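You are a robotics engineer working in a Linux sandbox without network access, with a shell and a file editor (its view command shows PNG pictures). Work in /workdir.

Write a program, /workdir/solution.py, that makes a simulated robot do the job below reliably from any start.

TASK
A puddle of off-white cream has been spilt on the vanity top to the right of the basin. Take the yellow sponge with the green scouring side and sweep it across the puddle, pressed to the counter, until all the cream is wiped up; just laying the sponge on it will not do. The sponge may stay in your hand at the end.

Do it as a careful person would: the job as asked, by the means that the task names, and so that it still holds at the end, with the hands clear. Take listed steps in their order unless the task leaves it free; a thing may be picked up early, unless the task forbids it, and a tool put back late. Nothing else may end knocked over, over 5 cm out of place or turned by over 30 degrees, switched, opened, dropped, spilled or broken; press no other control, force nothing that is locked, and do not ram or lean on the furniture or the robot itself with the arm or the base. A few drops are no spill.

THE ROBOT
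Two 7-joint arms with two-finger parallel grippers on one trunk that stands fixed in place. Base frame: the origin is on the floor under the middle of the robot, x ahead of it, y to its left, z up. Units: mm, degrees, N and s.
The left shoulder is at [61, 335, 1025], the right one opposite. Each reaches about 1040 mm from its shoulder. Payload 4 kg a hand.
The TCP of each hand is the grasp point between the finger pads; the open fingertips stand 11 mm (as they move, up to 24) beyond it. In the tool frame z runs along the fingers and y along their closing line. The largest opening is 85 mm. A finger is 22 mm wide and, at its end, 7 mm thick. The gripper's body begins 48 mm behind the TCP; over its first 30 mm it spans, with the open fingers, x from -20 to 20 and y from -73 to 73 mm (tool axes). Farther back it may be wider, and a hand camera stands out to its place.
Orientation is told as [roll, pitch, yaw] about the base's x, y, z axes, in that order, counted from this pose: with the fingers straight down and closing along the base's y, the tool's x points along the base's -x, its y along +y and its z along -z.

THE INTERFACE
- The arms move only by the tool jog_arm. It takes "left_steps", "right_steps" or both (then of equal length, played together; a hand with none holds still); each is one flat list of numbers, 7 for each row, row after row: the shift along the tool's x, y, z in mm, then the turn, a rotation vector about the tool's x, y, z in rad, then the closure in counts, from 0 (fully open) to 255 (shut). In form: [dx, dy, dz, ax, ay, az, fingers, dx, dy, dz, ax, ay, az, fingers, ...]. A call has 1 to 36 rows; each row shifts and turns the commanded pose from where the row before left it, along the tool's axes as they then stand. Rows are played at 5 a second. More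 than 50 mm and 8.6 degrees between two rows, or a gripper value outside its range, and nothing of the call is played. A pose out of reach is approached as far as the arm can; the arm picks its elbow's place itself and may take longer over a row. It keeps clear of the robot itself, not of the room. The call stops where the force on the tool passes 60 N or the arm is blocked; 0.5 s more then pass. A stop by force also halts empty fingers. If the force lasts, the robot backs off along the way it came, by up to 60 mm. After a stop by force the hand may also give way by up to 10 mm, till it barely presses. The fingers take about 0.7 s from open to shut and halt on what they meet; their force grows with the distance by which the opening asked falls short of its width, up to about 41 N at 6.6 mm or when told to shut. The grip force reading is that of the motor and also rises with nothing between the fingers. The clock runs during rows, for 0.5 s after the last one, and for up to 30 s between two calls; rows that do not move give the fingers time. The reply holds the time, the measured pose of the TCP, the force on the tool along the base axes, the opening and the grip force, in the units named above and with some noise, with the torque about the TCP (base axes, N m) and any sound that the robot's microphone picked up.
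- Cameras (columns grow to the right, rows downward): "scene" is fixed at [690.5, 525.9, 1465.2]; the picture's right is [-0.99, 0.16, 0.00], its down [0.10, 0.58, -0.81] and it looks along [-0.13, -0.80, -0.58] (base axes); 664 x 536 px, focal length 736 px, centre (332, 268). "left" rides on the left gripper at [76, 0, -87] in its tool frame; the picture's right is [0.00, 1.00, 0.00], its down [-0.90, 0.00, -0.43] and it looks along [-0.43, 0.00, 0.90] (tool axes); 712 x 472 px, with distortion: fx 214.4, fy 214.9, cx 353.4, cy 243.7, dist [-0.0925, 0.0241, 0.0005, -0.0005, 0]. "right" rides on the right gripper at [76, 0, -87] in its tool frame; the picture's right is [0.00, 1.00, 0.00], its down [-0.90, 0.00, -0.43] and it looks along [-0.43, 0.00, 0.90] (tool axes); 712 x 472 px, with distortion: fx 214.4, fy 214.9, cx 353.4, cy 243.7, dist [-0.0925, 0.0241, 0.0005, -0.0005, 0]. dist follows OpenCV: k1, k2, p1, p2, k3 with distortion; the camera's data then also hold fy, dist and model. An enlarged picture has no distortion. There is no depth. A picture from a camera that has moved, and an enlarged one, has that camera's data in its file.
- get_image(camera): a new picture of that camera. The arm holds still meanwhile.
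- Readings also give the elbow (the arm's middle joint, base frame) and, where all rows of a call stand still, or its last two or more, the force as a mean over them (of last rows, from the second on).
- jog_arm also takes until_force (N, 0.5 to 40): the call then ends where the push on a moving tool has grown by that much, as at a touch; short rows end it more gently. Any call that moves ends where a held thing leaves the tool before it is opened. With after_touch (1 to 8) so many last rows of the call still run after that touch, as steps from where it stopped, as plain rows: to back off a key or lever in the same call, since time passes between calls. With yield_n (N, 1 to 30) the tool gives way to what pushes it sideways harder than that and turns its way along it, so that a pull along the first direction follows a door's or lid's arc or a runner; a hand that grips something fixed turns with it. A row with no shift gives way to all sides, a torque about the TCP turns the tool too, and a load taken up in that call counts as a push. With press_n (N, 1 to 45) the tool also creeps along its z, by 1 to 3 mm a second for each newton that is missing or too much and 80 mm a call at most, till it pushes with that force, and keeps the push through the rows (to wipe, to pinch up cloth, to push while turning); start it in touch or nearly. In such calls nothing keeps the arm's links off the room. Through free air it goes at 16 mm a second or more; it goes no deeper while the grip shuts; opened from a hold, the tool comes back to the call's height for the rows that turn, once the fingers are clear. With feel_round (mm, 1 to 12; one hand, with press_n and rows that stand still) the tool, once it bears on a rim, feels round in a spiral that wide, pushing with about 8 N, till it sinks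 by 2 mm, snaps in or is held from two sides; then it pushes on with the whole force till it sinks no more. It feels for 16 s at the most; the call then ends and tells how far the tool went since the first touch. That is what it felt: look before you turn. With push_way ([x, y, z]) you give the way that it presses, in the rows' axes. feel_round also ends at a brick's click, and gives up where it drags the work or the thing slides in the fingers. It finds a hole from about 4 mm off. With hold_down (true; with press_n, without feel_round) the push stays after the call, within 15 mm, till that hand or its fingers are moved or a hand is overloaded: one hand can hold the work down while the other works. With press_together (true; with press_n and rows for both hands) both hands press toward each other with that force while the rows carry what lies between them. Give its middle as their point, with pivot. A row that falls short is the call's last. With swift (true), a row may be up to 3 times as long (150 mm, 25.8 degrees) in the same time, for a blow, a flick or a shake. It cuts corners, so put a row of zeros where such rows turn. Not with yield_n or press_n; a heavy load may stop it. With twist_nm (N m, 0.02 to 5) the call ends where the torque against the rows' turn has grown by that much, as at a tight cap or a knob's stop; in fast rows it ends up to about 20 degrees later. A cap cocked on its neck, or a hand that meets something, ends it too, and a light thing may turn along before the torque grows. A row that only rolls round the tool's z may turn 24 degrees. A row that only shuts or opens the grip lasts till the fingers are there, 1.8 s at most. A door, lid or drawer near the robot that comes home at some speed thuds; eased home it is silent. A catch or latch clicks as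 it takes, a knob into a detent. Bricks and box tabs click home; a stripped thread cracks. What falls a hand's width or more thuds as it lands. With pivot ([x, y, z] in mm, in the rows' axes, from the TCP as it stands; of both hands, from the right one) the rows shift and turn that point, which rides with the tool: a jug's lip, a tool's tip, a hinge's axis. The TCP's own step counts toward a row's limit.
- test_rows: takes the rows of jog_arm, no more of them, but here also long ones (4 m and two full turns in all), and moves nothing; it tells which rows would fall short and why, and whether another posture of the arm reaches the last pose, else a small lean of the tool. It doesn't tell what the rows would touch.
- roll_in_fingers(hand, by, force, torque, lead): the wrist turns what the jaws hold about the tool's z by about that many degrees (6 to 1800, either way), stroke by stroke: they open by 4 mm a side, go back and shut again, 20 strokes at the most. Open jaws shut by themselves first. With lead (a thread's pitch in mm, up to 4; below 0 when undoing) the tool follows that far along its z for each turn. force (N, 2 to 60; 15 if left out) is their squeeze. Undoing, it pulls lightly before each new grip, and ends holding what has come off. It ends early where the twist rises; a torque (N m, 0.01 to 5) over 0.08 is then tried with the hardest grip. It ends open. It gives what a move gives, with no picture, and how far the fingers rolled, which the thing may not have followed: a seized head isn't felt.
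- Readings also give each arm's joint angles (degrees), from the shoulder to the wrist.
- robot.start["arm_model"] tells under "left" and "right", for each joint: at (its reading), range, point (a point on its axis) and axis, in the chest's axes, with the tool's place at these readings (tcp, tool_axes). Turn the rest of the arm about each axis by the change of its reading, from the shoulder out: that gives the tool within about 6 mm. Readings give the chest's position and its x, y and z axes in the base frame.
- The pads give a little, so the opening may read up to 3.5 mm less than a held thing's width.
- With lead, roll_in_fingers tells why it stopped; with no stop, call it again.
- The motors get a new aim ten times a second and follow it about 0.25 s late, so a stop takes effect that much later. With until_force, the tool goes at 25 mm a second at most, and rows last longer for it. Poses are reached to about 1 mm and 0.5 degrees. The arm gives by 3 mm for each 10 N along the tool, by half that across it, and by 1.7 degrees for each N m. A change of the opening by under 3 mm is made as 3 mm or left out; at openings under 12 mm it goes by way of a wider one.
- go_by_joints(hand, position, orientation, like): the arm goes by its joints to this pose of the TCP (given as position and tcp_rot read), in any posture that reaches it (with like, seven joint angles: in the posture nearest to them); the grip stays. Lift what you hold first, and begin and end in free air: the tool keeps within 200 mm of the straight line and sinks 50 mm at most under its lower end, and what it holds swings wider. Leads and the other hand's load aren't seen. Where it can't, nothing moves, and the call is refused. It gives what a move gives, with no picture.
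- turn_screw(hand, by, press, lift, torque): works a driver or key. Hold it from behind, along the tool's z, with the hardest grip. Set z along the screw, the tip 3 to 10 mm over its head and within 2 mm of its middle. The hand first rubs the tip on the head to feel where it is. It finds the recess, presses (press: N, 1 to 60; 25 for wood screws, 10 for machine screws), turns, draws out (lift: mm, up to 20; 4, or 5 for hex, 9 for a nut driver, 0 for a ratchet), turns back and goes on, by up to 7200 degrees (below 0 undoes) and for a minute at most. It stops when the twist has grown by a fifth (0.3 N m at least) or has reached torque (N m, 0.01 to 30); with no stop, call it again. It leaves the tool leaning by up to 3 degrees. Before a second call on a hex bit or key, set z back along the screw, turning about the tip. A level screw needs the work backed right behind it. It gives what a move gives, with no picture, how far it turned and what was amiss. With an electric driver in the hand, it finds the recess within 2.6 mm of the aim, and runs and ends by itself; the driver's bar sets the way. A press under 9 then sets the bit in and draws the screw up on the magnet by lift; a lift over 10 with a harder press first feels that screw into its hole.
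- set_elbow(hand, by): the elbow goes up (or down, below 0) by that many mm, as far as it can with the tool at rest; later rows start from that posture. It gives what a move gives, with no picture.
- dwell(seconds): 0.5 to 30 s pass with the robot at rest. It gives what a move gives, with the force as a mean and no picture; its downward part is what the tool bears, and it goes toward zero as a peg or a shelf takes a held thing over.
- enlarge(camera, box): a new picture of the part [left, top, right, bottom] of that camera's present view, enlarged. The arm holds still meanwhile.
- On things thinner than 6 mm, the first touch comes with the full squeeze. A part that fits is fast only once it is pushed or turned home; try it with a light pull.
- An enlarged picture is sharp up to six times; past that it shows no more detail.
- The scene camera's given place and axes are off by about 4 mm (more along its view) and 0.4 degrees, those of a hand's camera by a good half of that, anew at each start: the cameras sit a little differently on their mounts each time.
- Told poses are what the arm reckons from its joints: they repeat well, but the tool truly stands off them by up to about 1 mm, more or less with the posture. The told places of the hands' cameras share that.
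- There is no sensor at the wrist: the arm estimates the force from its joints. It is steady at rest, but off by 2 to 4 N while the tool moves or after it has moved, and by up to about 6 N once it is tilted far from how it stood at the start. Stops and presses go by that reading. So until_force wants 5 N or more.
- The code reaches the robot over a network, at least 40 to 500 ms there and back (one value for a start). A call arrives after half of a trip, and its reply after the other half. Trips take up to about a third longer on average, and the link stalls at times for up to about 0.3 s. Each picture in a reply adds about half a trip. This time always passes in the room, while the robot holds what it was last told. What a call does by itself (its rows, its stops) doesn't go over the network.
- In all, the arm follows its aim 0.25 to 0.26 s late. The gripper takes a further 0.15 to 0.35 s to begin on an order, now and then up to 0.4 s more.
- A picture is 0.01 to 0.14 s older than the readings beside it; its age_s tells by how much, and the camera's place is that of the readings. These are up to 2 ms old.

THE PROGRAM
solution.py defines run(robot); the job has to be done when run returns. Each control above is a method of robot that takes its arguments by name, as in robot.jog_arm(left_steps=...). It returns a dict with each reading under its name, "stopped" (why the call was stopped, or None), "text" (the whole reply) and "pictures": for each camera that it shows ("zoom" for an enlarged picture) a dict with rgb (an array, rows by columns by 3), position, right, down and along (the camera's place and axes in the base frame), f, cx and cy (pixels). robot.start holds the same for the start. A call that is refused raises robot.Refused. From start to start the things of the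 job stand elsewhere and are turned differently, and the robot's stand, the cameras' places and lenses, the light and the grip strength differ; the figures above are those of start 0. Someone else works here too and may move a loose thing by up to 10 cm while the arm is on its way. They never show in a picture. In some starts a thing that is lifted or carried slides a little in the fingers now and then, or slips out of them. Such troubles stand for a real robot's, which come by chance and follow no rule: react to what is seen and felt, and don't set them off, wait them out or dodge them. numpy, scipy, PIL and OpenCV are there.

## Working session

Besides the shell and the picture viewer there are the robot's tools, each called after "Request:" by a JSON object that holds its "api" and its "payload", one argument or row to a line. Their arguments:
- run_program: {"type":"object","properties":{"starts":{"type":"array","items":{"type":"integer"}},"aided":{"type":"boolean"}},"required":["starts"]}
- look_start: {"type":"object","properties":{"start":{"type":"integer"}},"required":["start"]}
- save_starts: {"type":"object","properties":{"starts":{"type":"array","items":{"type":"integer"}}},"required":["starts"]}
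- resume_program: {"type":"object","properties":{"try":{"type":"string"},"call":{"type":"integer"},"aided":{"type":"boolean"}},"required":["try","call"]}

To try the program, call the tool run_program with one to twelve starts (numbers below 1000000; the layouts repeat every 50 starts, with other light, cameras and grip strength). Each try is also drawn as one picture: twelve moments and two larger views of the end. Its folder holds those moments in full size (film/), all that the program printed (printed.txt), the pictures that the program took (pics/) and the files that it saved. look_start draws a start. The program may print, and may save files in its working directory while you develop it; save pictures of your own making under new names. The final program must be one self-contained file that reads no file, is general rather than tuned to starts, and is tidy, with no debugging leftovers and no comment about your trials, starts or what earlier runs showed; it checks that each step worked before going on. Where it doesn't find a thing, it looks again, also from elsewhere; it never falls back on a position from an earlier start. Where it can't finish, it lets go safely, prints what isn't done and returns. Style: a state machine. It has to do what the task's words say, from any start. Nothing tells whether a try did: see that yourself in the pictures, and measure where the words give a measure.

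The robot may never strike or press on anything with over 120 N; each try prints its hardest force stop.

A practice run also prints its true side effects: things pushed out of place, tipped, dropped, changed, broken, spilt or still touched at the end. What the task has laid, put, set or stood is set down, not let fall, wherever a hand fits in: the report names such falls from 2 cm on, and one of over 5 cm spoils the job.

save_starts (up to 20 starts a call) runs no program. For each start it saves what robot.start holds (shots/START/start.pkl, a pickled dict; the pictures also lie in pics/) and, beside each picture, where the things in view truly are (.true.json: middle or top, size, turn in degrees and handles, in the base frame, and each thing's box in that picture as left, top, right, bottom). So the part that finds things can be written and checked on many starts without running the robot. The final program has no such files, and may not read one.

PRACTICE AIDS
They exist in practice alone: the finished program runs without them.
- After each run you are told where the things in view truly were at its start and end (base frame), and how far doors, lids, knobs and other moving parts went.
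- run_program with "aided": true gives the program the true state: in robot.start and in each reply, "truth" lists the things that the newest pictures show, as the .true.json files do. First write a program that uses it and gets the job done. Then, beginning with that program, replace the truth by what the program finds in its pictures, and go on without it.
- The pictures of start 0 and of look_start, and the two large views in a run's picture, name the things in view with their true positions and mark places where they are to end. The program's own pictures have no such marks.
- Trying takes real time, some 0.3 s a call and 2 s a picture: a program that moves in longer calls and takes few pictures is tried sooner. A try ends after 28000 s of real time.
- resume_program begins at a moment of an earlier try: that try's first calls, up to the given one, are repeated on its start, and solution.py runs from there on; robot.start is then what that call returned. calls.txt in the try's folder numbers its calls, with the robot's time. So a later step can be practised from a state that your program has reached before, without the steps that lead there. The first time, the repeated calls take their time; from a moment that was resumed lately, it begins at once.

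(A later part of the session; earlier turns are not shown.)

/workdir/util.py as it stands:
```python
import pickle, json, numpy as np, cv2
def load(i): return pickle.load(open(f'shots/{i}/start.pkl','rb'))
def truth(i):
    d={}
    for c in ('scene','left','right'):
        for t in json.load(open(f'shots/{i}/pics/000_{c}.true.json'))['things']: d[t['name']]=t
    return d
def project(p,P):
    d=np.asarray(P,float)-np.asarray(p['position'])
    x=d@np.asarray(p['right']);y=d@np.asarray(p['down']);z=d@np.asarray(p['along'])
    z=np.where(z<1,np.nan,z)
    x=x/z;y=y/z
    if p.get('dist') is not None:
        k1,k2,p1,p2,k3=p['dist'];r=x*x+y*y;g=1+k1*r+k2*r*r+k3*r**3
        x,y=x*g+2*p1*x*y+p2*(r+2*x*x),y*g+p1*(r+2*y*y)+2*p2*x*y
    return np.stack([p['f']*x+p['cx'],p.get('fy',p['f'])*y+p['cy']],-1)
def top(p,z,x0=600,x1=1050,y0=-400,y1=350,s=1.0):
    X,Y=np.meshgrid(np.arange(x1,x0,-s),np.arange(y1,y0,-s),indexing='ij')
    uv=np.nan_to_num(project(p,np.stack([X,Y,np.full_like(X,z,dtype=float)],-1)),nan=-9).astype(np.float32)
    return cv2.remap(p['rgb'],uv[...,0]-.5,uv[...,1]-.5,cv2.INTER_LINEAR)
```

```bash
cd /workdir; python3 -c "
from util import *
ims=[]
for i in range(20,35):
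    s=load(i);t=truth(i);sp=t['sponge'];c=np.array(sp['corners'])
    e=c[1]-c[0];f=c[2]-c[1]
    if np.hypot(*e[:2])<75: e=f
    print(i,sp['centre'],sp['top_z'],np.round(np.degrees(np.arctan2(e[1],e[0]))%180),t.get('mirror light knob',{}).get('centre'),s['left_position'],s['right_position'],s['pictures']['scene']['position'])
    im=top(s['pictures']['scene'],882,x0=550,s=1.5);cv2.putText(im,str(i),(5,20),0,.7,(255,0,0),2);ims.append(im)
ims.append(ims[0]*0)
cv2.imwrite('m0.png',np.vstack([np.hstack(ims[i*4:i*4+4]) for i in range(4)])[...,::-1])
for i in (0,3,12): print(json.dumps(truth(i)))
"
```

```text
20 [739.0, -52.0, 896.0] 912.0 49.0 None [337.9, 165.1, 1195.2] [356.0, -119.9, 1189.7] [1049.2  -26.7 1660.2]
21 [687.0, -63.0, 896.0] 912.0 160.0 None [338.6, 163.7, 1187.5] [346.4, -146.0, 1158.6] [1054.8   11.7 1616. ]
22 [730.0, -22.0, 896.0] 912.0 85.0 [809.0, -265.0, 918.0] [339.0, 163.6, 1178.5] [442.7, -123.5, 1121.0] [1056.5 -167.7 1617.5]
23 [628.0, -18.0, 896.0] 912.0 90.0 [709.0, -215.0, 918.0] [395.8, 233.4, 1118.1] [440.5, -132.7, 1119.9] [ 836.  -240.1 1622.3]
24 [696.0, -2.0, 896.0] 912.0 89.0 [759.0, -265.0, 918.0] [394.8, 236.4, 1147.9] [422.5, -181.2, 1122.6] [ 948.1 -310.9 1613.9]
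25 [652.0, -44.0, 896.0] 912.0 179.0 [709.0, -265.0, 918.0] [355.0, 124.1, 1193.9] [424.8, -176.7, 1111.2] [ 951.6   85.2 1643.8]
26 [662.0, 23.0, 896.0] 912.0 141.0 [709.0, -215.0, 918.0] [393.2, 239.2, 1101.7] [434.8, -149.0, 1117.4] [1014.   343.3 1511.6]
27 [664.0, -27.0, 896.0] 912.0 106.0 [759.0, -315.0, 918.0] [420.2, 186.1, 1115.7] [437.8, -140.2, 1134.6] [ 803.8  507.9 1508.5]
28 [633.0, -2.0, 896.0] 912.0 80.0 [709.0, -265.0, 918.0] [398.5, 229.7, 1163.5] [434.2, -151.3, 1124.7] [ 659.8 -382.5 1626.8]
29 [686.0, -117.0, 896.0] 912.0 172.0 [709.0, -315.0, 918.0] [348.2, 142.0, 1194.8] [402.3, -223.1, 1138.9] [ 867.2  545.5 1925.7]
30 [711.0, -96.0, 896.0] 912.0 50.0 None [354.6, 126.3, 1179.5] [399.5, -228.2, 1180.8] [ 827.2  510.9 1481.5]
31 [620.0, -112.0, 896.0] 912.0 70.0 [709.0, -315.0, 918.0] [354.2, 126.6, 1183.6] [391.9, -240.2, 1103.3] [ 729.5  543.3 1446.9]
32 [842.0, -87.0, 896.0] 912.0 174.0 None [423.4, 179.4, 1107.1] [347.5, -143.8, 1172.3] [ 852.7  581.1 1550.7]
33 [740.0, -58.0, 896.0] 912.0 100.0 [809.0, -265.0, 918.0] [348.0, 142.4, 1169.2] [417.2, -192.6, 1099.0] [ 841.5  348.2 1669.7]
34 [641.0, -64.0, 896.0] 912.0 3.0 [709.0, -315.0, 918.0] [353.8, 124.9, 1173.1] [410.4, -207.0, 1103.7] [ 998.8  400.4 1406.6]
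{"sponge": {"name": "sponge", "centre": [751.0, -101.0, 896.0], "corners": [[799.0, -76.0, 883.0], [710.0, -66.0, 909.0], [703.0, -126.0, 883.0], [792.0, -136.0, 883.0]], "top_z": 912.0, "box": [385, 337, 426, 379]}, "makeup mirror head": {"name": "makeup mirror head", "centre": [788.0, -358.0, 1173.0], "handles": [[750.0, -301.0, 1082.0]], "moves": "turns", "axis": [0.83, 0.56, 0.0], "pivot": [788.0, -358.0, 1173.0], "now": 37.0, "shut_open": [-20.0, 200.0]}, "mirror light knob": {"name": "mirror light knob", "centre": [759.0, -315.0, 918.0], "handles": [[758.0, -314.0, 919.0]], "moves": "turns", "axis": [0.39, -0.58, -0.71], "pivot": [762.0, -320.0, 911.0], "now": 0.0, "shut_open": [0.0, 90.0], "box": [299, 366, 309, 377]}, "mirror cord": {"name": "mirror cord", "centre": [691.0, -417.0, 887.0], "corners": [[828.0, -447.0, 888.0], [672.0, -362.0, 883.0], [645.0, -421.0, 893.0], [828.0, -447.0, 888.0]], "top_z": 896.0, "box": [247, 321, 282, 378]}, "makeup mirror": {"name": "makeup mirror", "centre": [788.0, -358.0, 1030.0], "size": [272.0, 124.0, 300.0], "yaw": -146.0, "tilt": 0, "foot_top_z": [880.0, 1180.0], "box": [168, 334, 328, 491]}}
{"sponge": {"name": "sponge", "centre": [623.0, -52.0, 896.0], "corners": [[671.0, -76.0, 909.0], [663.0, -16.0, 897.0], [575.0, -28.0, 883.0], [583.0, -88.0, 897.0]], "top_z": 912.0, "box": [376, 287, 421, 346]}, "mirror light knob": {"name": "mirror light knob", "centre": [709.0, -265.0, 918.0], "handles": [[708.0, -264.0, 919.0]], "moves": "turns", "axis": [0.39, -0.58, -0.71], "pivot": [713.0, -270.0, 911.0], "now": 0.0, "shut_open": [0.0, 90.0], "box": [267, 356, 280, 368]}, "mirror cord": {"name": "mirror cord", "centre": [641.0, -367.0, 887.0], "corners": [[778.0, -397.0, 888.0], [622.0, -312.0, 883.0], [595.0, -371.0, 893.0],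 [778.0, -397.0, 888.0]], "top_z": 896.0, "box": [191, 294, 238, 337]}, "makeup mirror head": {"name": "makeup mirror head", "centre": [738.0, -308.0, 1173.0], "handles": [[700.0, -251.0, 1082.0]], "moves": "turns", "axis": [0.83, 0.56, 0.0], "pivot": [738.0, -308.0, 1173.0], "now": 37.0, "shut_open": [-20.0, 200.0], "box": [148, 475, 199, 493]}, "makeup mirror": {"name": "makeup mirror", "centre": [738.0, -308.0, 1030.0], "size": [272.0, 124.0, 300.0], "yaw": -146.0, "tilt": 0, "foot_top_z": [880.0, 1180.0], "box": [159, 326, 307, 463]}, "paper towel roll": {"name": "paper towel roll", "centre": [835.0, -150.0, 1021.0], "size": [96.0, 94.0, 283.0], "yaw": 110.0, "tilt": 0, "foot_top_z": [880.0, 1163.0], "box": [321, 370, 364, 387]}, "tissue box": {"name": "tissue box", "centre": [666.0, -480.0, 936.0], "size": [114.0, 128.0, 112.0], "yaw": -90.0, "tilt": 0, "foot_top_z": [880.0, 992.0], "box": [12, 296, 201, 418]}}
{"sponge": {"name": "sponge", "centre": [624.0, 238.0, 896.0], "corners": [[678.0, 238.0, 883.0], [644.0, 288.0, 883.0], [570.0, 238.0, 897.0], [604.0, 188.0, 883.0]], "top_z": 912.0, "box": [470, 296, 516, 342]}, "makeup mirror head": {"name": "makeup mirror head", "centre": [738.0, -258.0, 1173.0], "handles": [[700.0, -201.0, 1082.0]], "moves": "turns", "axis": [0.83, 0.56, 0.0], "pivot": [738.0, -258.0, 1173.0], "now": 37.0, "shut_open": [-20.0, 200.0], "box": [141, 447, 205, 493]}, "mirror light knob": {"name": "mirror light knob", "centre": [709.0, -215.0, 918.0], "handles": [[708.0, -214.0, 919.0]], "moves": "turns", "axis": [0.39, -0.58, -0.71], "pivot": [713.0, -220.0, 911.0], "now": 0.0, "shut_open": [0.0, 90.0], "box": [266, 356, 278, 367]}, "mirror cord": {"name": "mirror cord", "centre": [641.0, -317.0, 887.0], "corners": [[778.0, -347.0, 888.0],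 [622.0, -262.0, 883.0], [595.0, -321.0, 893.0], [778.0, -347.0, 888.0]], "top_z": 896.0, "box": [203, 306, 232, 336]}}
```

View /workdir/m0.png

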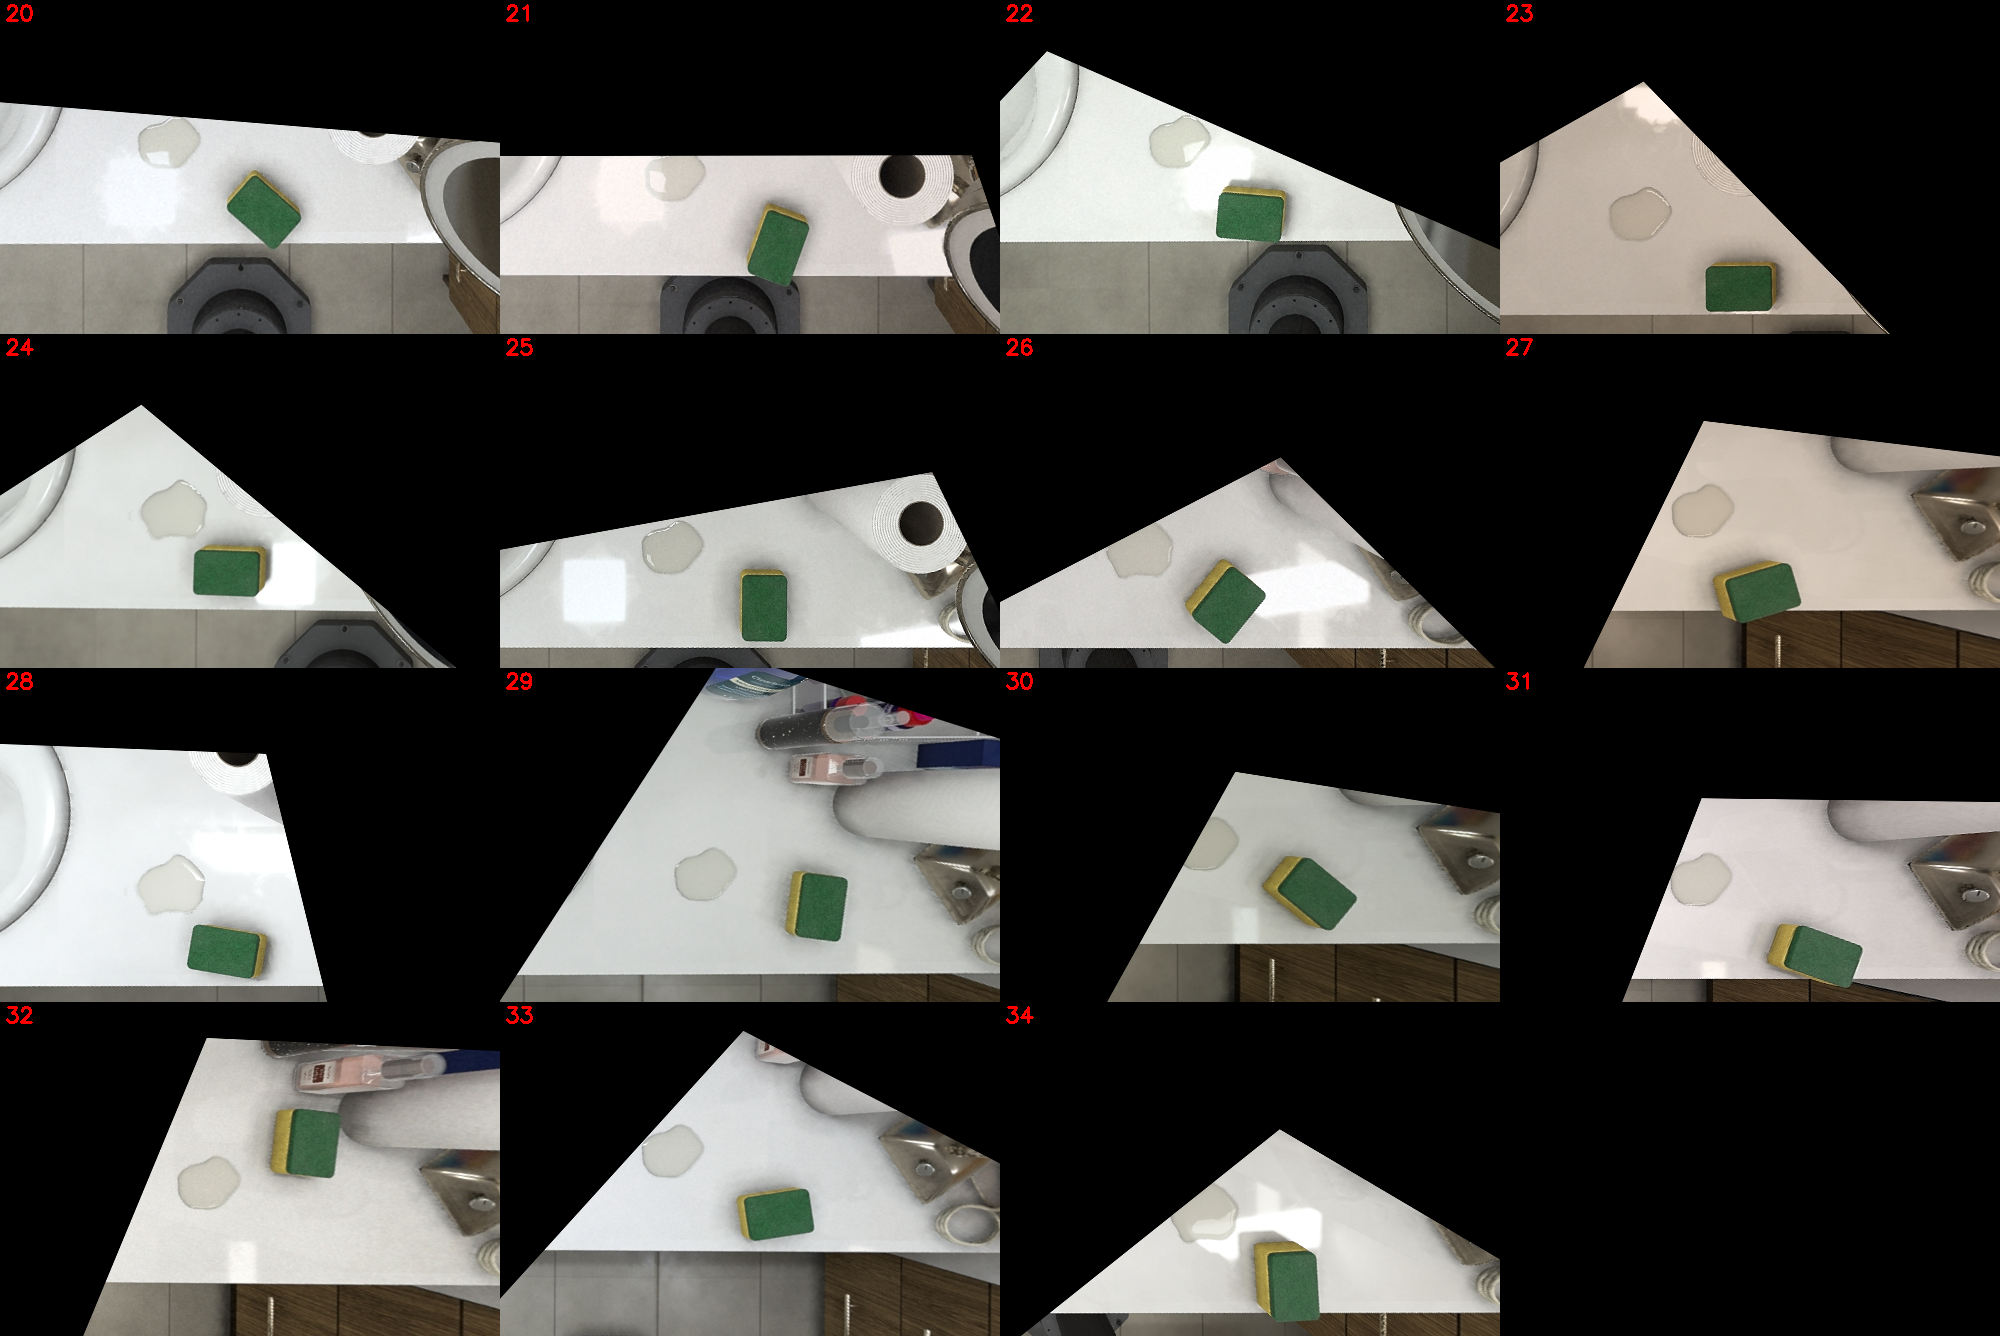

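```bash
cd /workdir; cat > reach.py <<'E'
from util import *
for i in range(35):
    t=truth(i);sp=t['sponge'];c=np.array(sp['corners'])
    e=c[1]-c[0];f=c[2]-c[1]
    if np.hypot(*e[:2])<75: e=f
    a=np.arctan2(e[1],e[0]);out=[]
    for h,S in (('L',[61,335,1025]),('R',[61,-335,1025])):
        best=None
        for sg in (0,np.pi):
            u=np.array([np.cos(a+sg),np.sin(a+sg),0]);r=[]
            for th in (0,30,45,55):
                th=np.radians(th);w=np.array([*sp['centre'][:2],912])+310*(-u*np.sin(th)+[0,0,np.cos(th)])
                r.append(round(np.linalg.norm(w-S)))
            if best is None or r[2]<best[1][2]: best=(round((np.degrees(a+sg)+180)%360-180),r)
        out.append((h,best))
    print(i,sp['centre'][:2],out, 'NONE' if min(o[1][1][2] for o in out)>720 else '')
E
python3 reach.py
cat > lib0.py <<'E'
import numpy as np, cv2, pickle
from scipy.spatial.transform import Rotation as Rot
DOWN = np.diag([-1.0, 1.0, -1.0])
def lean(heading, tilt):
    h, t = np.radians(heading), np.radians(tilt)
    u = np.array([np.cos(h), np.sin(h), 0]); up = np.array([0, 0, 1.0])
    z = u*np.sin(t) - up*np.cos(t); x = u*np.cos(t) + up*np.sin(t)
    return np.column_stack([x, np.cross(z, x), z])
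class Arm:
    def __init__(s, robot, hand):
        s.robot, s.hand, s.r, s.grip = robot, hand, robot.start, 0
    def pose(s):
        return np.array(s.r[s.hand+'_position']), Rot.from_euler('xyz', s.r[s.hand+'_tcp_rot'], degrees=True).as_matrix() @ DOWN
    def rows(s, way, step=30, turn=7):
        p, R = s.pose(); out = []
        for q, Q in way:
            q = np.array(q, float)
            w = Rot.from_matrix(R.T @ Q).as_rotvec()
            n = max(1, int(np.ceil(max(np.linalg.norm(q-p)/step, np.degrees(np.linalg.norm(w))/turn))))
            d = (q-p)/n
            for _ in range(n):
                out.append([*(R.T @ d), *(w/n), s.grip]); R = R @ Rot.from_rotvec(w/n).as_matrix()
            p = q
        return out
    def jog(s, rows, **kw):
        for i in range(0, len(rows), 36):
            s.r = s.robot.jog_arm(**{s.hand+'_steps': [float(v) for r in rows[i:i+36] for v in r]}, **kw)
            h = s.hand
            print(h, s.r['t'], s.r[h+'_position'], s.r[h+'_tcp_rot'], 'F', s.r[h+'_ft_force'], 'T', s.r[h+'_torque'], s.r[h+'_opening'], s.r[h+'_finger_force'], s.r[h+'_joint angles'], s.r[h+'_elbow'], s.r['stopped'], list(s.r.get('pictures') or {}))
            if s.r['stopped']: print(s.r['text']); break
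    def go(s, *way, step=30, turn=7, **kw):
        s.jog(s.rows(way, step, turn), **kw)
    def fingers(s, g):
        s.grip = g; s.jog([[0]*6+[g]]*3)
def snap(robot, cam, name, box=None):
    r = robot.get_image(camera=cam) if box is None else robot.enlarge(camera=cam, box=box)
    p = r['pictures'][cam if box is None else 'zoom']
    pickle.dump(p, open(name+'.pkl', 'wb')); return p
E
cat lib0.py > solution.py; cat >> solution.py <<'E'
def run(robot):
    L = Arm(robot, 'left'); Rr = Arm(robot, 'right')
    Rr.go(([330,-350,1150], DOWN))
    print(Rr.r['text'])
    L.r = Rr.r
    L.go(([500,130,1120], lean(-100,10)), ([600,40,1060], lean(-20,40)))
    snap(robot,'left','survey'); snap(robot,'scene','s1')
    snap(robot,'left','survey_zoom',[236,80,476,240])
    R = lean(-6,45)
    L.go(([720,-98,980], R))
    snap(robot,'left','pre'); snap(robot,'scene','s2')
    L.go(([751,-101,950], R),([751,-101,912], R),step=10)
    snap(robot,'left','around'); snap(robot,'scene','s3')
    for g in (80,95,110,130):
        L.fingers(g)
    snap(robot,'left','held'); snap(robot,'scene','s4')
    L.go(([751,-101,930], R),step=10)
    R = lean(-20,45)
    L.go(([720,-40,930], R))
    snap(robot,'left','lifted'); snap(robot,'scene','s5')
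    for z in (918,914,912,910,908,906,904):
        L.go(([720,-40,z], R))
        print(robot.dwell(seconds=0.5)['left_ft_force'])
    snap(robot,'left','pressed'); snap(robot,'scene','s6')
E
```

```text
0 [751.0, -101.0] [('L', (-6, [840, 698, 635, 602])), ('R', (-6, [755, 612, 549, 514]))] 
1 [746.0, -50.0] [('L', (-86, [810, 730, 699, 684])), ('R', (94, [768, 724, 711, 706]))] 
2 [670.0, 15.0] [('L', (61, [716, 720, 727, 733])), ('R', (61, [730, 597, 539, 508]))] 
3 [623.0, -52.0] [('L', (8, [710, 598, 551, 527])), ('R', (8, [659, 510, 441, 403]))] 
4 [672.0, -94.0] [('L', (-37, [772, 612, 538, 497])), ('R', (-37, [686, 611, 583, 570]))] 
5 [791.0, -76.0] [('L', (-8, [861, 712, 647, 611])), ('R', (-8, [799, 660, 599, 567]))] 
6 [720.0, -93.0] [('L', (-54, [810, 662, 595, 559])), ('R', (-54, [729, 693, 683, 680]))] 
7 [763.0, -77.0] [('L', (-96, [837, 780, 759, 750])), ('R', (84, [773, 710, 687, 677]))] 
8 [879.0, -9.0] [('L', (0, [909, 763, 699, 664])), ('R', (0, [902, 755, 690, 655]))] 
9 [671.0, 61.0] [('L', (-6, [697, 546, 477, 439])), ('R', (-6, [753, 635, 585, 559]))] 
10 [747.0, 43.0] [('L', (1, [771, 627, 563, 529])), ('R', (1, [808, 668, 607, 574]))] 
11 [679.0, -15.0] [('L', (-23, [737, 578, 504, 463])), ('R', (-23, [723, 629, 591, 573]))] 
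12 [624.0, 238.0] [('L', (34, [604, 497, 453, 431])), ('R', (34, [827, 670, 600, 560]))] 
13 [864.0, -25.0] [('L', (-84, [902, 827, 798, 785])), ('R', (96, [883, 849, 839, 836]))] NONE
14 [944.0, 86.0] [('L', (-77, [938, 868, 841, 829])), ('R', (103, [998, 969, 961, 958]))] NONE
15 [948.0, 24.0] [('L', (-53, [960, 830, 775, 745])), ('R', (-53, [977, 942, 931, 927]))] NONE
16 [807.0, -32.0] [('L', (-6, [854, 706, 640, 604])), ('R', (-6, [829, 690, 629, 596]))] 
17 [636.0, -58.0] [('L', (13, [724, 622, 580, 560])), ('R', (13, [668, 513, 440, 400]))] 
18 [750.0, -10.0] [('L', (-68, [795, 680, 631, 606])), ('R', (112, [787, 785, 789, 793]))] 
19 [699.0, -67.0] [('L', (-82, [779, 682, 643, 623])), ('R', (98, [719, 688, 680, 678]))] 
20 [739.0, -52.0] [('L', (49, [805, 780, 774, 773])), ('R', (49, [761, 619, 556, 523]))] 
21 [687.0, -63.0] [('L', (-20, [768, 612, 541, 502])), ('R', (-20, [710, 600, 554, 531]))] 
22 [730.0, -22.0] [('L', (-95, [783, 729, 710, 703])), ('R', (85, [764, 692, 665, 652]))] 
23 [628.0, -18.0] [('L', (-90, [696, 620, 592, 579])), ('R', (90, [679, 610, 585, 574]))] 
24 [696.0, -2.0] [('L', (-91, [745, 682, 659, 649])), ('R', (89, [744, 674, 649, 638]))] 
25 [652.0, -44.0] [('L', (-1, [729, 597, 540, 509])), ('R', (-1, [688, 548, 485, 452]))] 
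26 [662.0, 23.0] [('L', (-39, [705, 548, 476, 436])), ('R', (-39, [727, 679, 664, 658]))] 
27 [664.0, -27.0] [('L', (-74, [730, 619, 573, 549])), ('R', (106, [705, 683, 680, 680]))] 
28 [633.0, -2.0] [('L', (-100, [693, 645, 630, 624])), ('R', (80, [691, 596, 558, 540]))] 
29 [686.0, -117.0] [('L', (-8, [796, 657, 597, 564])), ('R', (-8, [691, 551, 489, 455]))] 
30 [711.0, -96.0] [('L', (50, [804, 794, 795, 797])), ('R', (50, [720, 585, 526, 494]))] 
31 [620.0, -112.0] [('L', (-110, [742, 699, 685, 680])), ('R', (70, [633, 536, 497, 478]))] 
32 [842.0, -87.0] [('L', (-6, [909, 763, 699, 664])), ('R', (-6, [843, 698, 633, 598]))] 
33 [740.0, -58.0] [('L', (-80, [809, 713, 675, 656])), ('R', (100, [759, 732, 726, 725]))] 
34 [641.0, -64.0] [('L', (3, [731, 609, 558, 531])), ('R', (3, [670, 523, 457, 420]))] 
```

Request:
{"api": "run_program", "payload": {
  "starts": [0]
}}

```text
start 0: the program ran to its end; ended at 37 s after 37 calls; force stops 0; side effects: sponge was laid on the spill, not wiped over it; picture: runs/003_start0/film.png
truly, at the start (base frame, mm): sponge middle [751.0, -101.0, 896.0]; makeup mirror head middle [788.0, -358.0, 1173.0], turned to 37.0 degrees (shut -20.0, open 200.0); mirror light knob middle [759.0, -315.0, 918.0], turned to 0.0 degrees (shut 0.0, open 90.0); mirror cord middle [691.0, -417.0, 887.0]; makeup mirror middle [788.0, -358.0, 1030.0], turned -146.0 degrees
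truly, at the end (base frame, mm): sponge middle [723.0, -41.0, 895.0]; pink lotion bottle middle [938.0, -114.0, 937.0], turned -96.0 degrees; pink lotion cap middle [938.0, -114.0, 998.0], turned -96.0 degrees; paper towel roll middle [885.0, -200.0, 1021.0], turned 110.0 degrees; mirror light knob middle [759.0, -315.0, 918.0], turned to 0.0 degrees (shut 0.0, open 90.0); black body mist bottle middle [993.0, -60.0, 968.0], turned -102.0 degrees; makeup mirror middle [788.0, -358.0, 1030.0], turned -146.0 degrees; hair mist bottle middle [1013.0, -201.0, 943.0], turned 110.0 degrees; right vanity drawer middle [822.0, -334.0, 752.0], slid to 0.0 (shut 0.0, open 360.0); eye wash box middle [956.0, -308.0, 936.0], turned -95.0 degrees; rose mist bottle middle [914.0, -342.0, 933.0], turned -125.0 degrees; mouthwash bottle middle [1078.0, 19.0, 1009.0], turned -104.0 degrees; mirror cord middle [691.0, -417.0, 887.0]; right clear organiser middle [1073.0, -232.0, 917.0], turned -90.0 degrees; makeup mirror head middle [788.0, -358.0, 1173.0], turned to 37.0 degrees (shut -20.0, open 200.0); mirror plug middle [842.0, -451.0, 888.0], turned -108.0 degrees
truly, parts that move: makeup mirror head turns from -20 (shut) to 200 (open) degrees: 37 at the start, 37 to 37 on the way, 37 at the end; mirror light knob turns from 0 (shut) to 90 (open) degrees: 0 at the start, 0 to 0 on the way, 0 at the end; pink lotion spray button slides from 0 (shut) to 5 (open) mm: -0 at the start, -0 to -0 on the way, -0 at the end; eye wash box flap turns from 0 (shut) to 160 (open) degrees: -0 at the start, -0 to -0 on the way, -0 at the end; right vanity drawer slides from 0 (shut) to 360 (open) mm: 0 at the start, 0 to 0 on the way, 0 at the end
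85.1 0.0 [54.4, 56.7, 31.7, 62.5, 0.3, 27.3, -38.9] [271.0, 46.2, 1252.9] None []
left 15.9 [750.4, -100.4, 912.3] [0.0, 44.9, 173.9] F [-2.8, 3.5, 3.7] T [-0.53, -0.02, -0.46] 58.8 2.1 [54.3, 56.7, 31.7, 62.4, 0.3, 27.4, -38.8] [271.0, 46.2, 1252.9] None []
left 17.5 [750.4, -100.5, 913.4] [0.0, 44.9, 173.9] F [-1.9, 2.8, 4.7] T [-0.42, 0.16, -0.39] 52.1 4.6 [54.4, 56.6, 31.7, 62.5, 0.3, 27.4, -38.8] [271.0, 47.1, 1253.1] None []
left 18.9 [750.1, -100.6, 913.8] [0.0, 44.9, 173.9] F [-2.1, 3.0, 5.1] T [-0.41, 0.13, -0.39] 48.4 5.8 [54.4, 56.6, 31.7, 62.6, 0.3, 27.3, -38.9] [271.1, 46.9, 1254.1] None []
left 21.0 [750.1, -100.6, 914.0] [-0.1, 45.3, 173.7] F [-2.3, 2.3, 6.2] T [-0.18, 0.12, -0.36] 43.1 6.5 [54.6, 56.5, 31.9, 63.1, 0.5, 26.6, -38.9] [269.0, 46.1, 1254.1] None []
left 22.3 [751.0, -100.1, 927.3] [-0.2, 44.7, 174.2] F [-2.3, 1.0, 1.7] T [-0.23, -0.03, -0.15] 42.8 5.6 [54.1, 55.8, 31.6, 61.0, 0.4, 29.8, -38.5] [270.1, 49.9, 1259.0] None []
left 23.6 [720.4, -40.2, 930.4] [0.3, 45.2, 160.0] F [-1.7, 2.7, 2.7] T [-0.14, -0.04, -0.29] 42.8 5.0 [40.4, 43.2, 13.3, 83.4, 4.0, 10.0, -17.7] [284.0, 146.9, 1331.1] None []
left 24.8 [720.0, -39.5, 918.8] [-0.3, 45.1, 159.6] F [-2.7, 3.0, 3.0] T [-0.32, 0.04, -0.25] 42.8 5.5 [40.9, 44.1, 14.1, 84.0, 4.0, 8.6, -18.1] [285.8, 142.0, 1325.9] None []
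[-2.6, 2.9, 3.2]
left 26.6 [720.2, -40.7, 915.8] [-0.1, 44.8, 160.2] F [-1.9, 4.0, 4.7] T [-0.31, -0.05, -0.32] 42.8 6.1 [41.4, 44.6, 14.6, 83.5, 3.7, 9.1, -18.6] [285.9, 137.8, 1323.1] None []
[-2.7, 4.0, 4.6]
left 28.5 [720.3, -40.2, 913.5] [-0.1, 45.1, 159.7] F [-3.0, 3.5, 5.0] T [-0.41, -0.26, -0.44] 43.1 7.3 [40.8, 44.7, 13.9, 84.1, 3.9, 8.0, -18.1] [288.0, 140.0, 1323.0] None []
[-2.9, 3.4, 5.1]
left 30.4 [720.4, -40.1, 911.7] [0.3, 45.2, 160.4] F [-3.2, 0.9, 8.0] T [-0.09, -0.19, -0.1] 43.1 7.8 [41.2, 44.8, 14.4, 84.2, 3.6, 7.8, -18.6] [287.9, 137.9, 1321.9] None []
[-3.2, 1.0, 8.1]
left 32.2 [720.6, -40.7, 909.9] [0.2, 45.3, 160.4] F [-3.2, 2.2, 10.1] T [-0.04, -0.06, -0.18] 43.1 7.9 [41.4, 45.1, 14.6, 84.3, 3.5, 7.4, -18.7] [287.9, 137.1, 1321.0] None []
[-2.8, 2.3, 9.9]
left 34.1 [720.3, -40.7, 908.3] [0.0, 45.1, 159.7] F [-3.2, 2.8, 13.7] T [-0.13, -0.15, -0.21] 43.7 9.1 [40.7, 45.1, 13.8, 84.3, 3.8, 7.3, -18.1] [289.9, 139.0, 1321.3] None []
[-3.1, 2.8, 13.7]
left 35.9 [720.3, -39.9, 907.4] [0.2, 45.4, 159.8] F [-3.3, 3.4, 14.3] T [-0.27, -0.32, -0.27] 43.7 9.7 [40.7, 45.1, 13.8, 84.7, 3.8, 6.6, -18.1] [291.0, 139.1, 1320.0] None []
[-3.3, 3.3, 14.3]
```

```bash
cd /workdir; ls runs/003_start0 runs/003_start0/pics; head -30 runs/003_start0/printed.txt; cd runs/003_start0; python3 -c "
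import pickle,cv2,numpy as np
def g(n): 
    im=pickle.load(open(n+'.pkl','rb'))['rgb'];print(n,im.shape);o=np.zeros((536,712,3),np.uint8);im=im[:536,:712];o[:im.shape[0],:im.shape[1]]=im;return o
cv2.imwrite('/workdir/m0.png',np.vstack([np.hstack([g(n) for n in r]) for r in (['survey','survey_zoom','pre'],['held','s4','s6'])])[...,::-1])"
```

```text
runs/003_start0:
around.pkl
calls.txt
film
film.png
held.pkl
lifted.pkl
pics
pre.pkl
pressed.pkl
printed.txt
s1.pkl
s2.pkl
s3.pkl
s4.pkl
s5.pkl
s6.pkl
solution.py
survey.pkl
survey_zoom.pkl

runs/003_start0/pics:
000_left.json
000_left.png
000_right.json
000_right.png
000_scene.json
000_scene.png
004_left.json
004_left.png
005_scene.json
005_scene.png
006_zoom.json
006_zoom.png
008_left.json
008_left.png
009_scene.json
009_scene.png
011_left.json
011_left.png
012_scene.json
012_scene.png
018_left.json
018_left.png
019_scene.json
019_scene.png
022_left.json
022_left.png
023_scene.json
023_scene.png
040_left.json
040_left.png
041_scene.json
041_scene.png
right 3.0 [329.3, -349.6, 1150.1] [0.1, -0.2, -0.1] F [0.3, -1.1, -1.6] T [0.27, 0.22, -0.06] 85.1 0.0 [-96.5, 17.6, -114.4, 91.7, 16.0, 95.4, 162.7] [32.0, -449.0, 1428.1] None []
t: 3.0
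left_position: [444.6, 118.6, 1106.2]
left_tcp_rot: [0.0, 0.0, 0.0]
left_ft_force: [-1.0, 0.1, 1.5]
left_torque: [0.02, -0.17, -0.08]
left_opening: 85.1
left_finger_force: 0.0
left_joint angles: [10.8, 19.4, -26.8, 74.0, 8.6, 88.6, 143.5]
left_elbow: [195.9, 310.2, 1423.1]
right_position: [329.3, -349.6, 1150.1]
right_tcp_rot: [0.1, -0.2, -0.1]
right_ft_force: [0.3, -1.1, -1.6]
right_torque: [0.27, 0.22, -0.06]
right_opening: 85.1
right_finger_force: 0.0
right_joint angles: [-96.5, 17.6, -114.4, 91.7, 16.0, 95.4, 162.7]
right_elbow: [32.0, -449.0, 1428.1]
right joints allow a turn about the tool's z of: [360.0, -50.0]
chest position: [-0.1, 0.0, 1024.8]
chest axes: [[1.0, 0.0, 0.0], [0.0, 1.0, -0.0001], [0.0, 0.0001, 1.0]]
left 8.7 [599.3, 39.7, 1059.8] [0.1, 40.2, 160.1] F [-1.7, 3.1, 1.3] T [-0.41, -0.02, -0.41] 85.1 0.0 [46.5, 18.0, 19.3, 96.9, 1.5, 26.3, -11.4] [155.0, 238.0, 1423.9] None []
left 11.3 [720.9, -98.5, 980.2] [-0.1, 44.8, 174.1] F [-1.5, 1.5, 1.5] T [-0.03, -0.04, -0.21] 85.1 0.1 [57.5, 49.4, 33.1, 64.7, 1.5, 32.7, -38.2] [238.0, 61.8, 1296.0] None []
left 13.9 [750.0, -100.6, 912.0] [-0.1, 44.9, 173.9] F [0.0, 2.3, 1.2] T [-0.29, 0.09, -0.35] 85.1 0.0 [54.4, 56.7, 31.7, 62.5, 0.3, 27.3, -38.9] [271.0, 46.2, 1252.9] None []
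left 15.9 [750.4, -100.4, 912.3] [0.0, 44.9, 173.9] F [-2.8, 3.5, 3.7] T [-0.53, -0.02, -0.46] 58.8 2.1 [54.3, 56.7, 31.7, 62.4, 0.3, 27.4, -38.8] [271.0, 46.2, 1252.9] None []
left 17.5 [750.4, -100.5, 913.4] [0.0, 44.9, 173.9] F [-1.9, 2.8, 4.7] T [-0.42, 0.16, -0.39] 52.1 4.6 [54.4, 56.6, 31.7, 62.5, 0.3, 27.4, -38.8] [271.0, 47.1, 1253.1] None []
left 18.9 [750.1, -100.6, 913.8] [0.0, 44.9, 173.9] F [-2.1, 3.0, 5.1] T [-0.41, 0.13, -0.39] 48.4 5.8 [54.4, 56.6, 31.7, 62.6, 0.3, 27.3, -38.9] [271.1, 46.9, 1254.1] None []
left 21.0 [750.1, -100.6, 914.0] [-0.1, 45.3, 173.7] F [-2.3, 2.3, 6.2] T [-0.18, 0.12, -0.36] 43.1 6.5 [54.6, 56.5, 31.9, 63.1, 0.5, 26.6, -38.9] [269.0, 46.1, 1254.1] None []
left 22.3 [751.0, -100.1, 927.3] [-0.2, 44.7, 174.2] F [-2.3, 1.0, 1.7] T [-0.23, -0.03, -0.15] 42.8 5.6 [54.1, 55.8, 31.6, 61.0, 0.4, 29.8, -38.5] [270.1, 49.9, 1259.0] None []
left 23.6 [720.4, -40.2, 930.4] [0.3, 45.2, 160.0] F [-1.7, 2.7, 2.7] T [-0.14, -0.04, -0.29] 42.8 5.0 [40.4, 43.2, 13.3, 83.4, 4.0, 10.0, -17.7] [284.0, 146.9, 1331.1] None []
survey (472, 712, 3)
survey_zoom (475, 712, 3)
pre (472, 712, 3)
held (472, 712, 3)
s4 (536, 664, 3)
s6 (536, 664, 3)
```

View /workdir/m0.png

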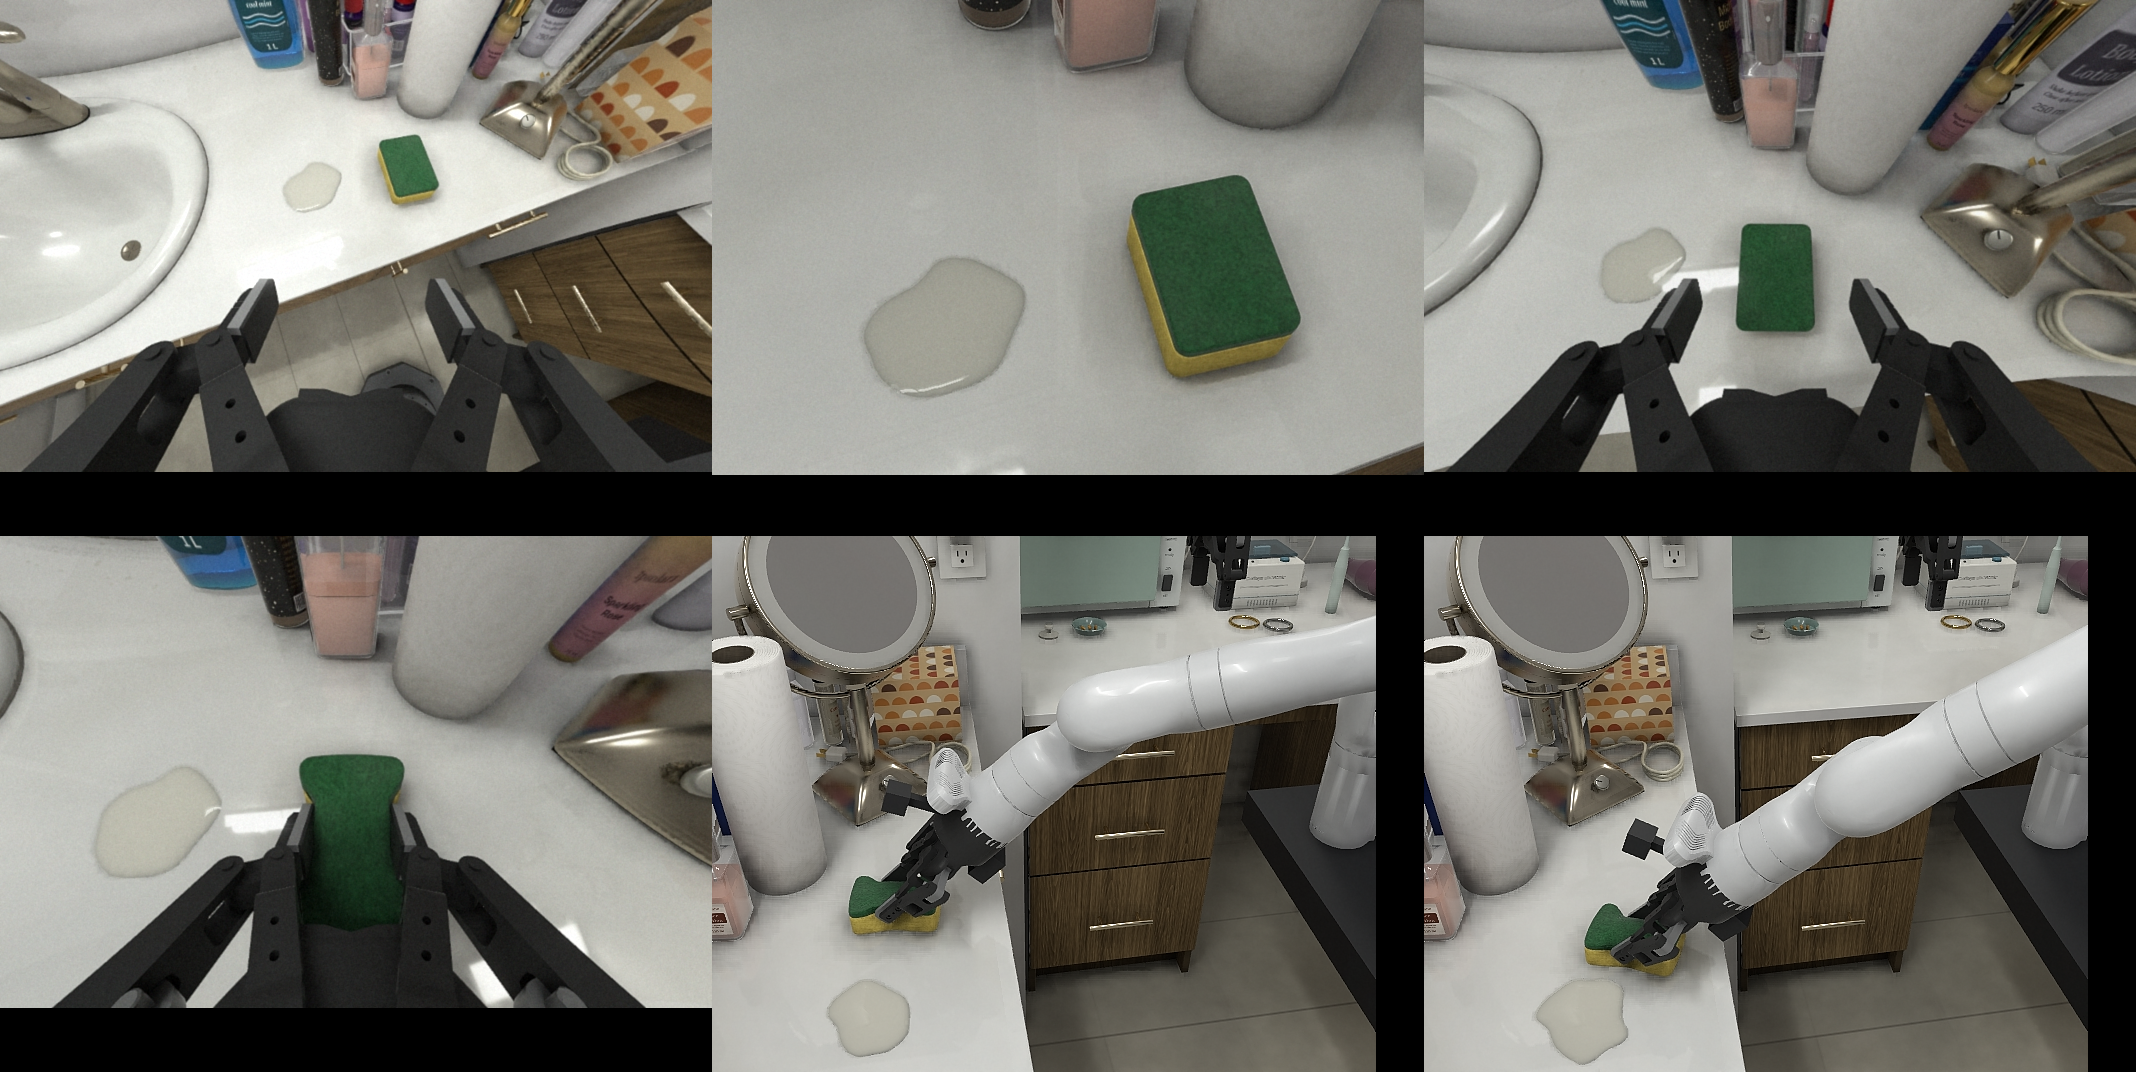

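```bash
cd /workdir; python3 -c "
from util import *
ims=[]
def enh(im):
    m=np.median(im.reshape(-1,3),0);return np.clip((im-m)*4+150,0,255).astype(np.uint8)
for n in ['s1','s4','s5','s6','survey_zoom','held','lifted','pressed']:
    p=pickle.load(open(f'runs/003_start0/{n}.pkl','rb'));print({k:v for k,v in p.items() if k!='rgb'}) if n=='survey_zoom' else 0
    ims.append(enh(top(p,881,680,880,-70,130,.4)))
for i,(dx,dy) in ((2,(0,50)),(7,(0,0)),(8,(50,50)),(13,(50,50))):
    ims.append(enh(top(load(i)['pictures']['scene'],881,680+dx,880+dx,-70+dy,130+dy,.4)))
cv2.imwrite('m0.png',np.vstack([np.hstack(ims[i*4:i*4+4]) for i in range(3)])[...,::-1])"
```

```text
{'position': array([ 600.8,   39.7, 1175.2]), 'right': array([-3.412e-01, -9.400e-01, -3.000e-04]), 'down': array([-0.9086,  0.3298, -0.2561]), 'along': array([ 0.2409, -0.0871, -0.9666]), 'f': 590.4, 'cx': 347.4, 'cy': 484.8, 'age_s': 0.092}
```

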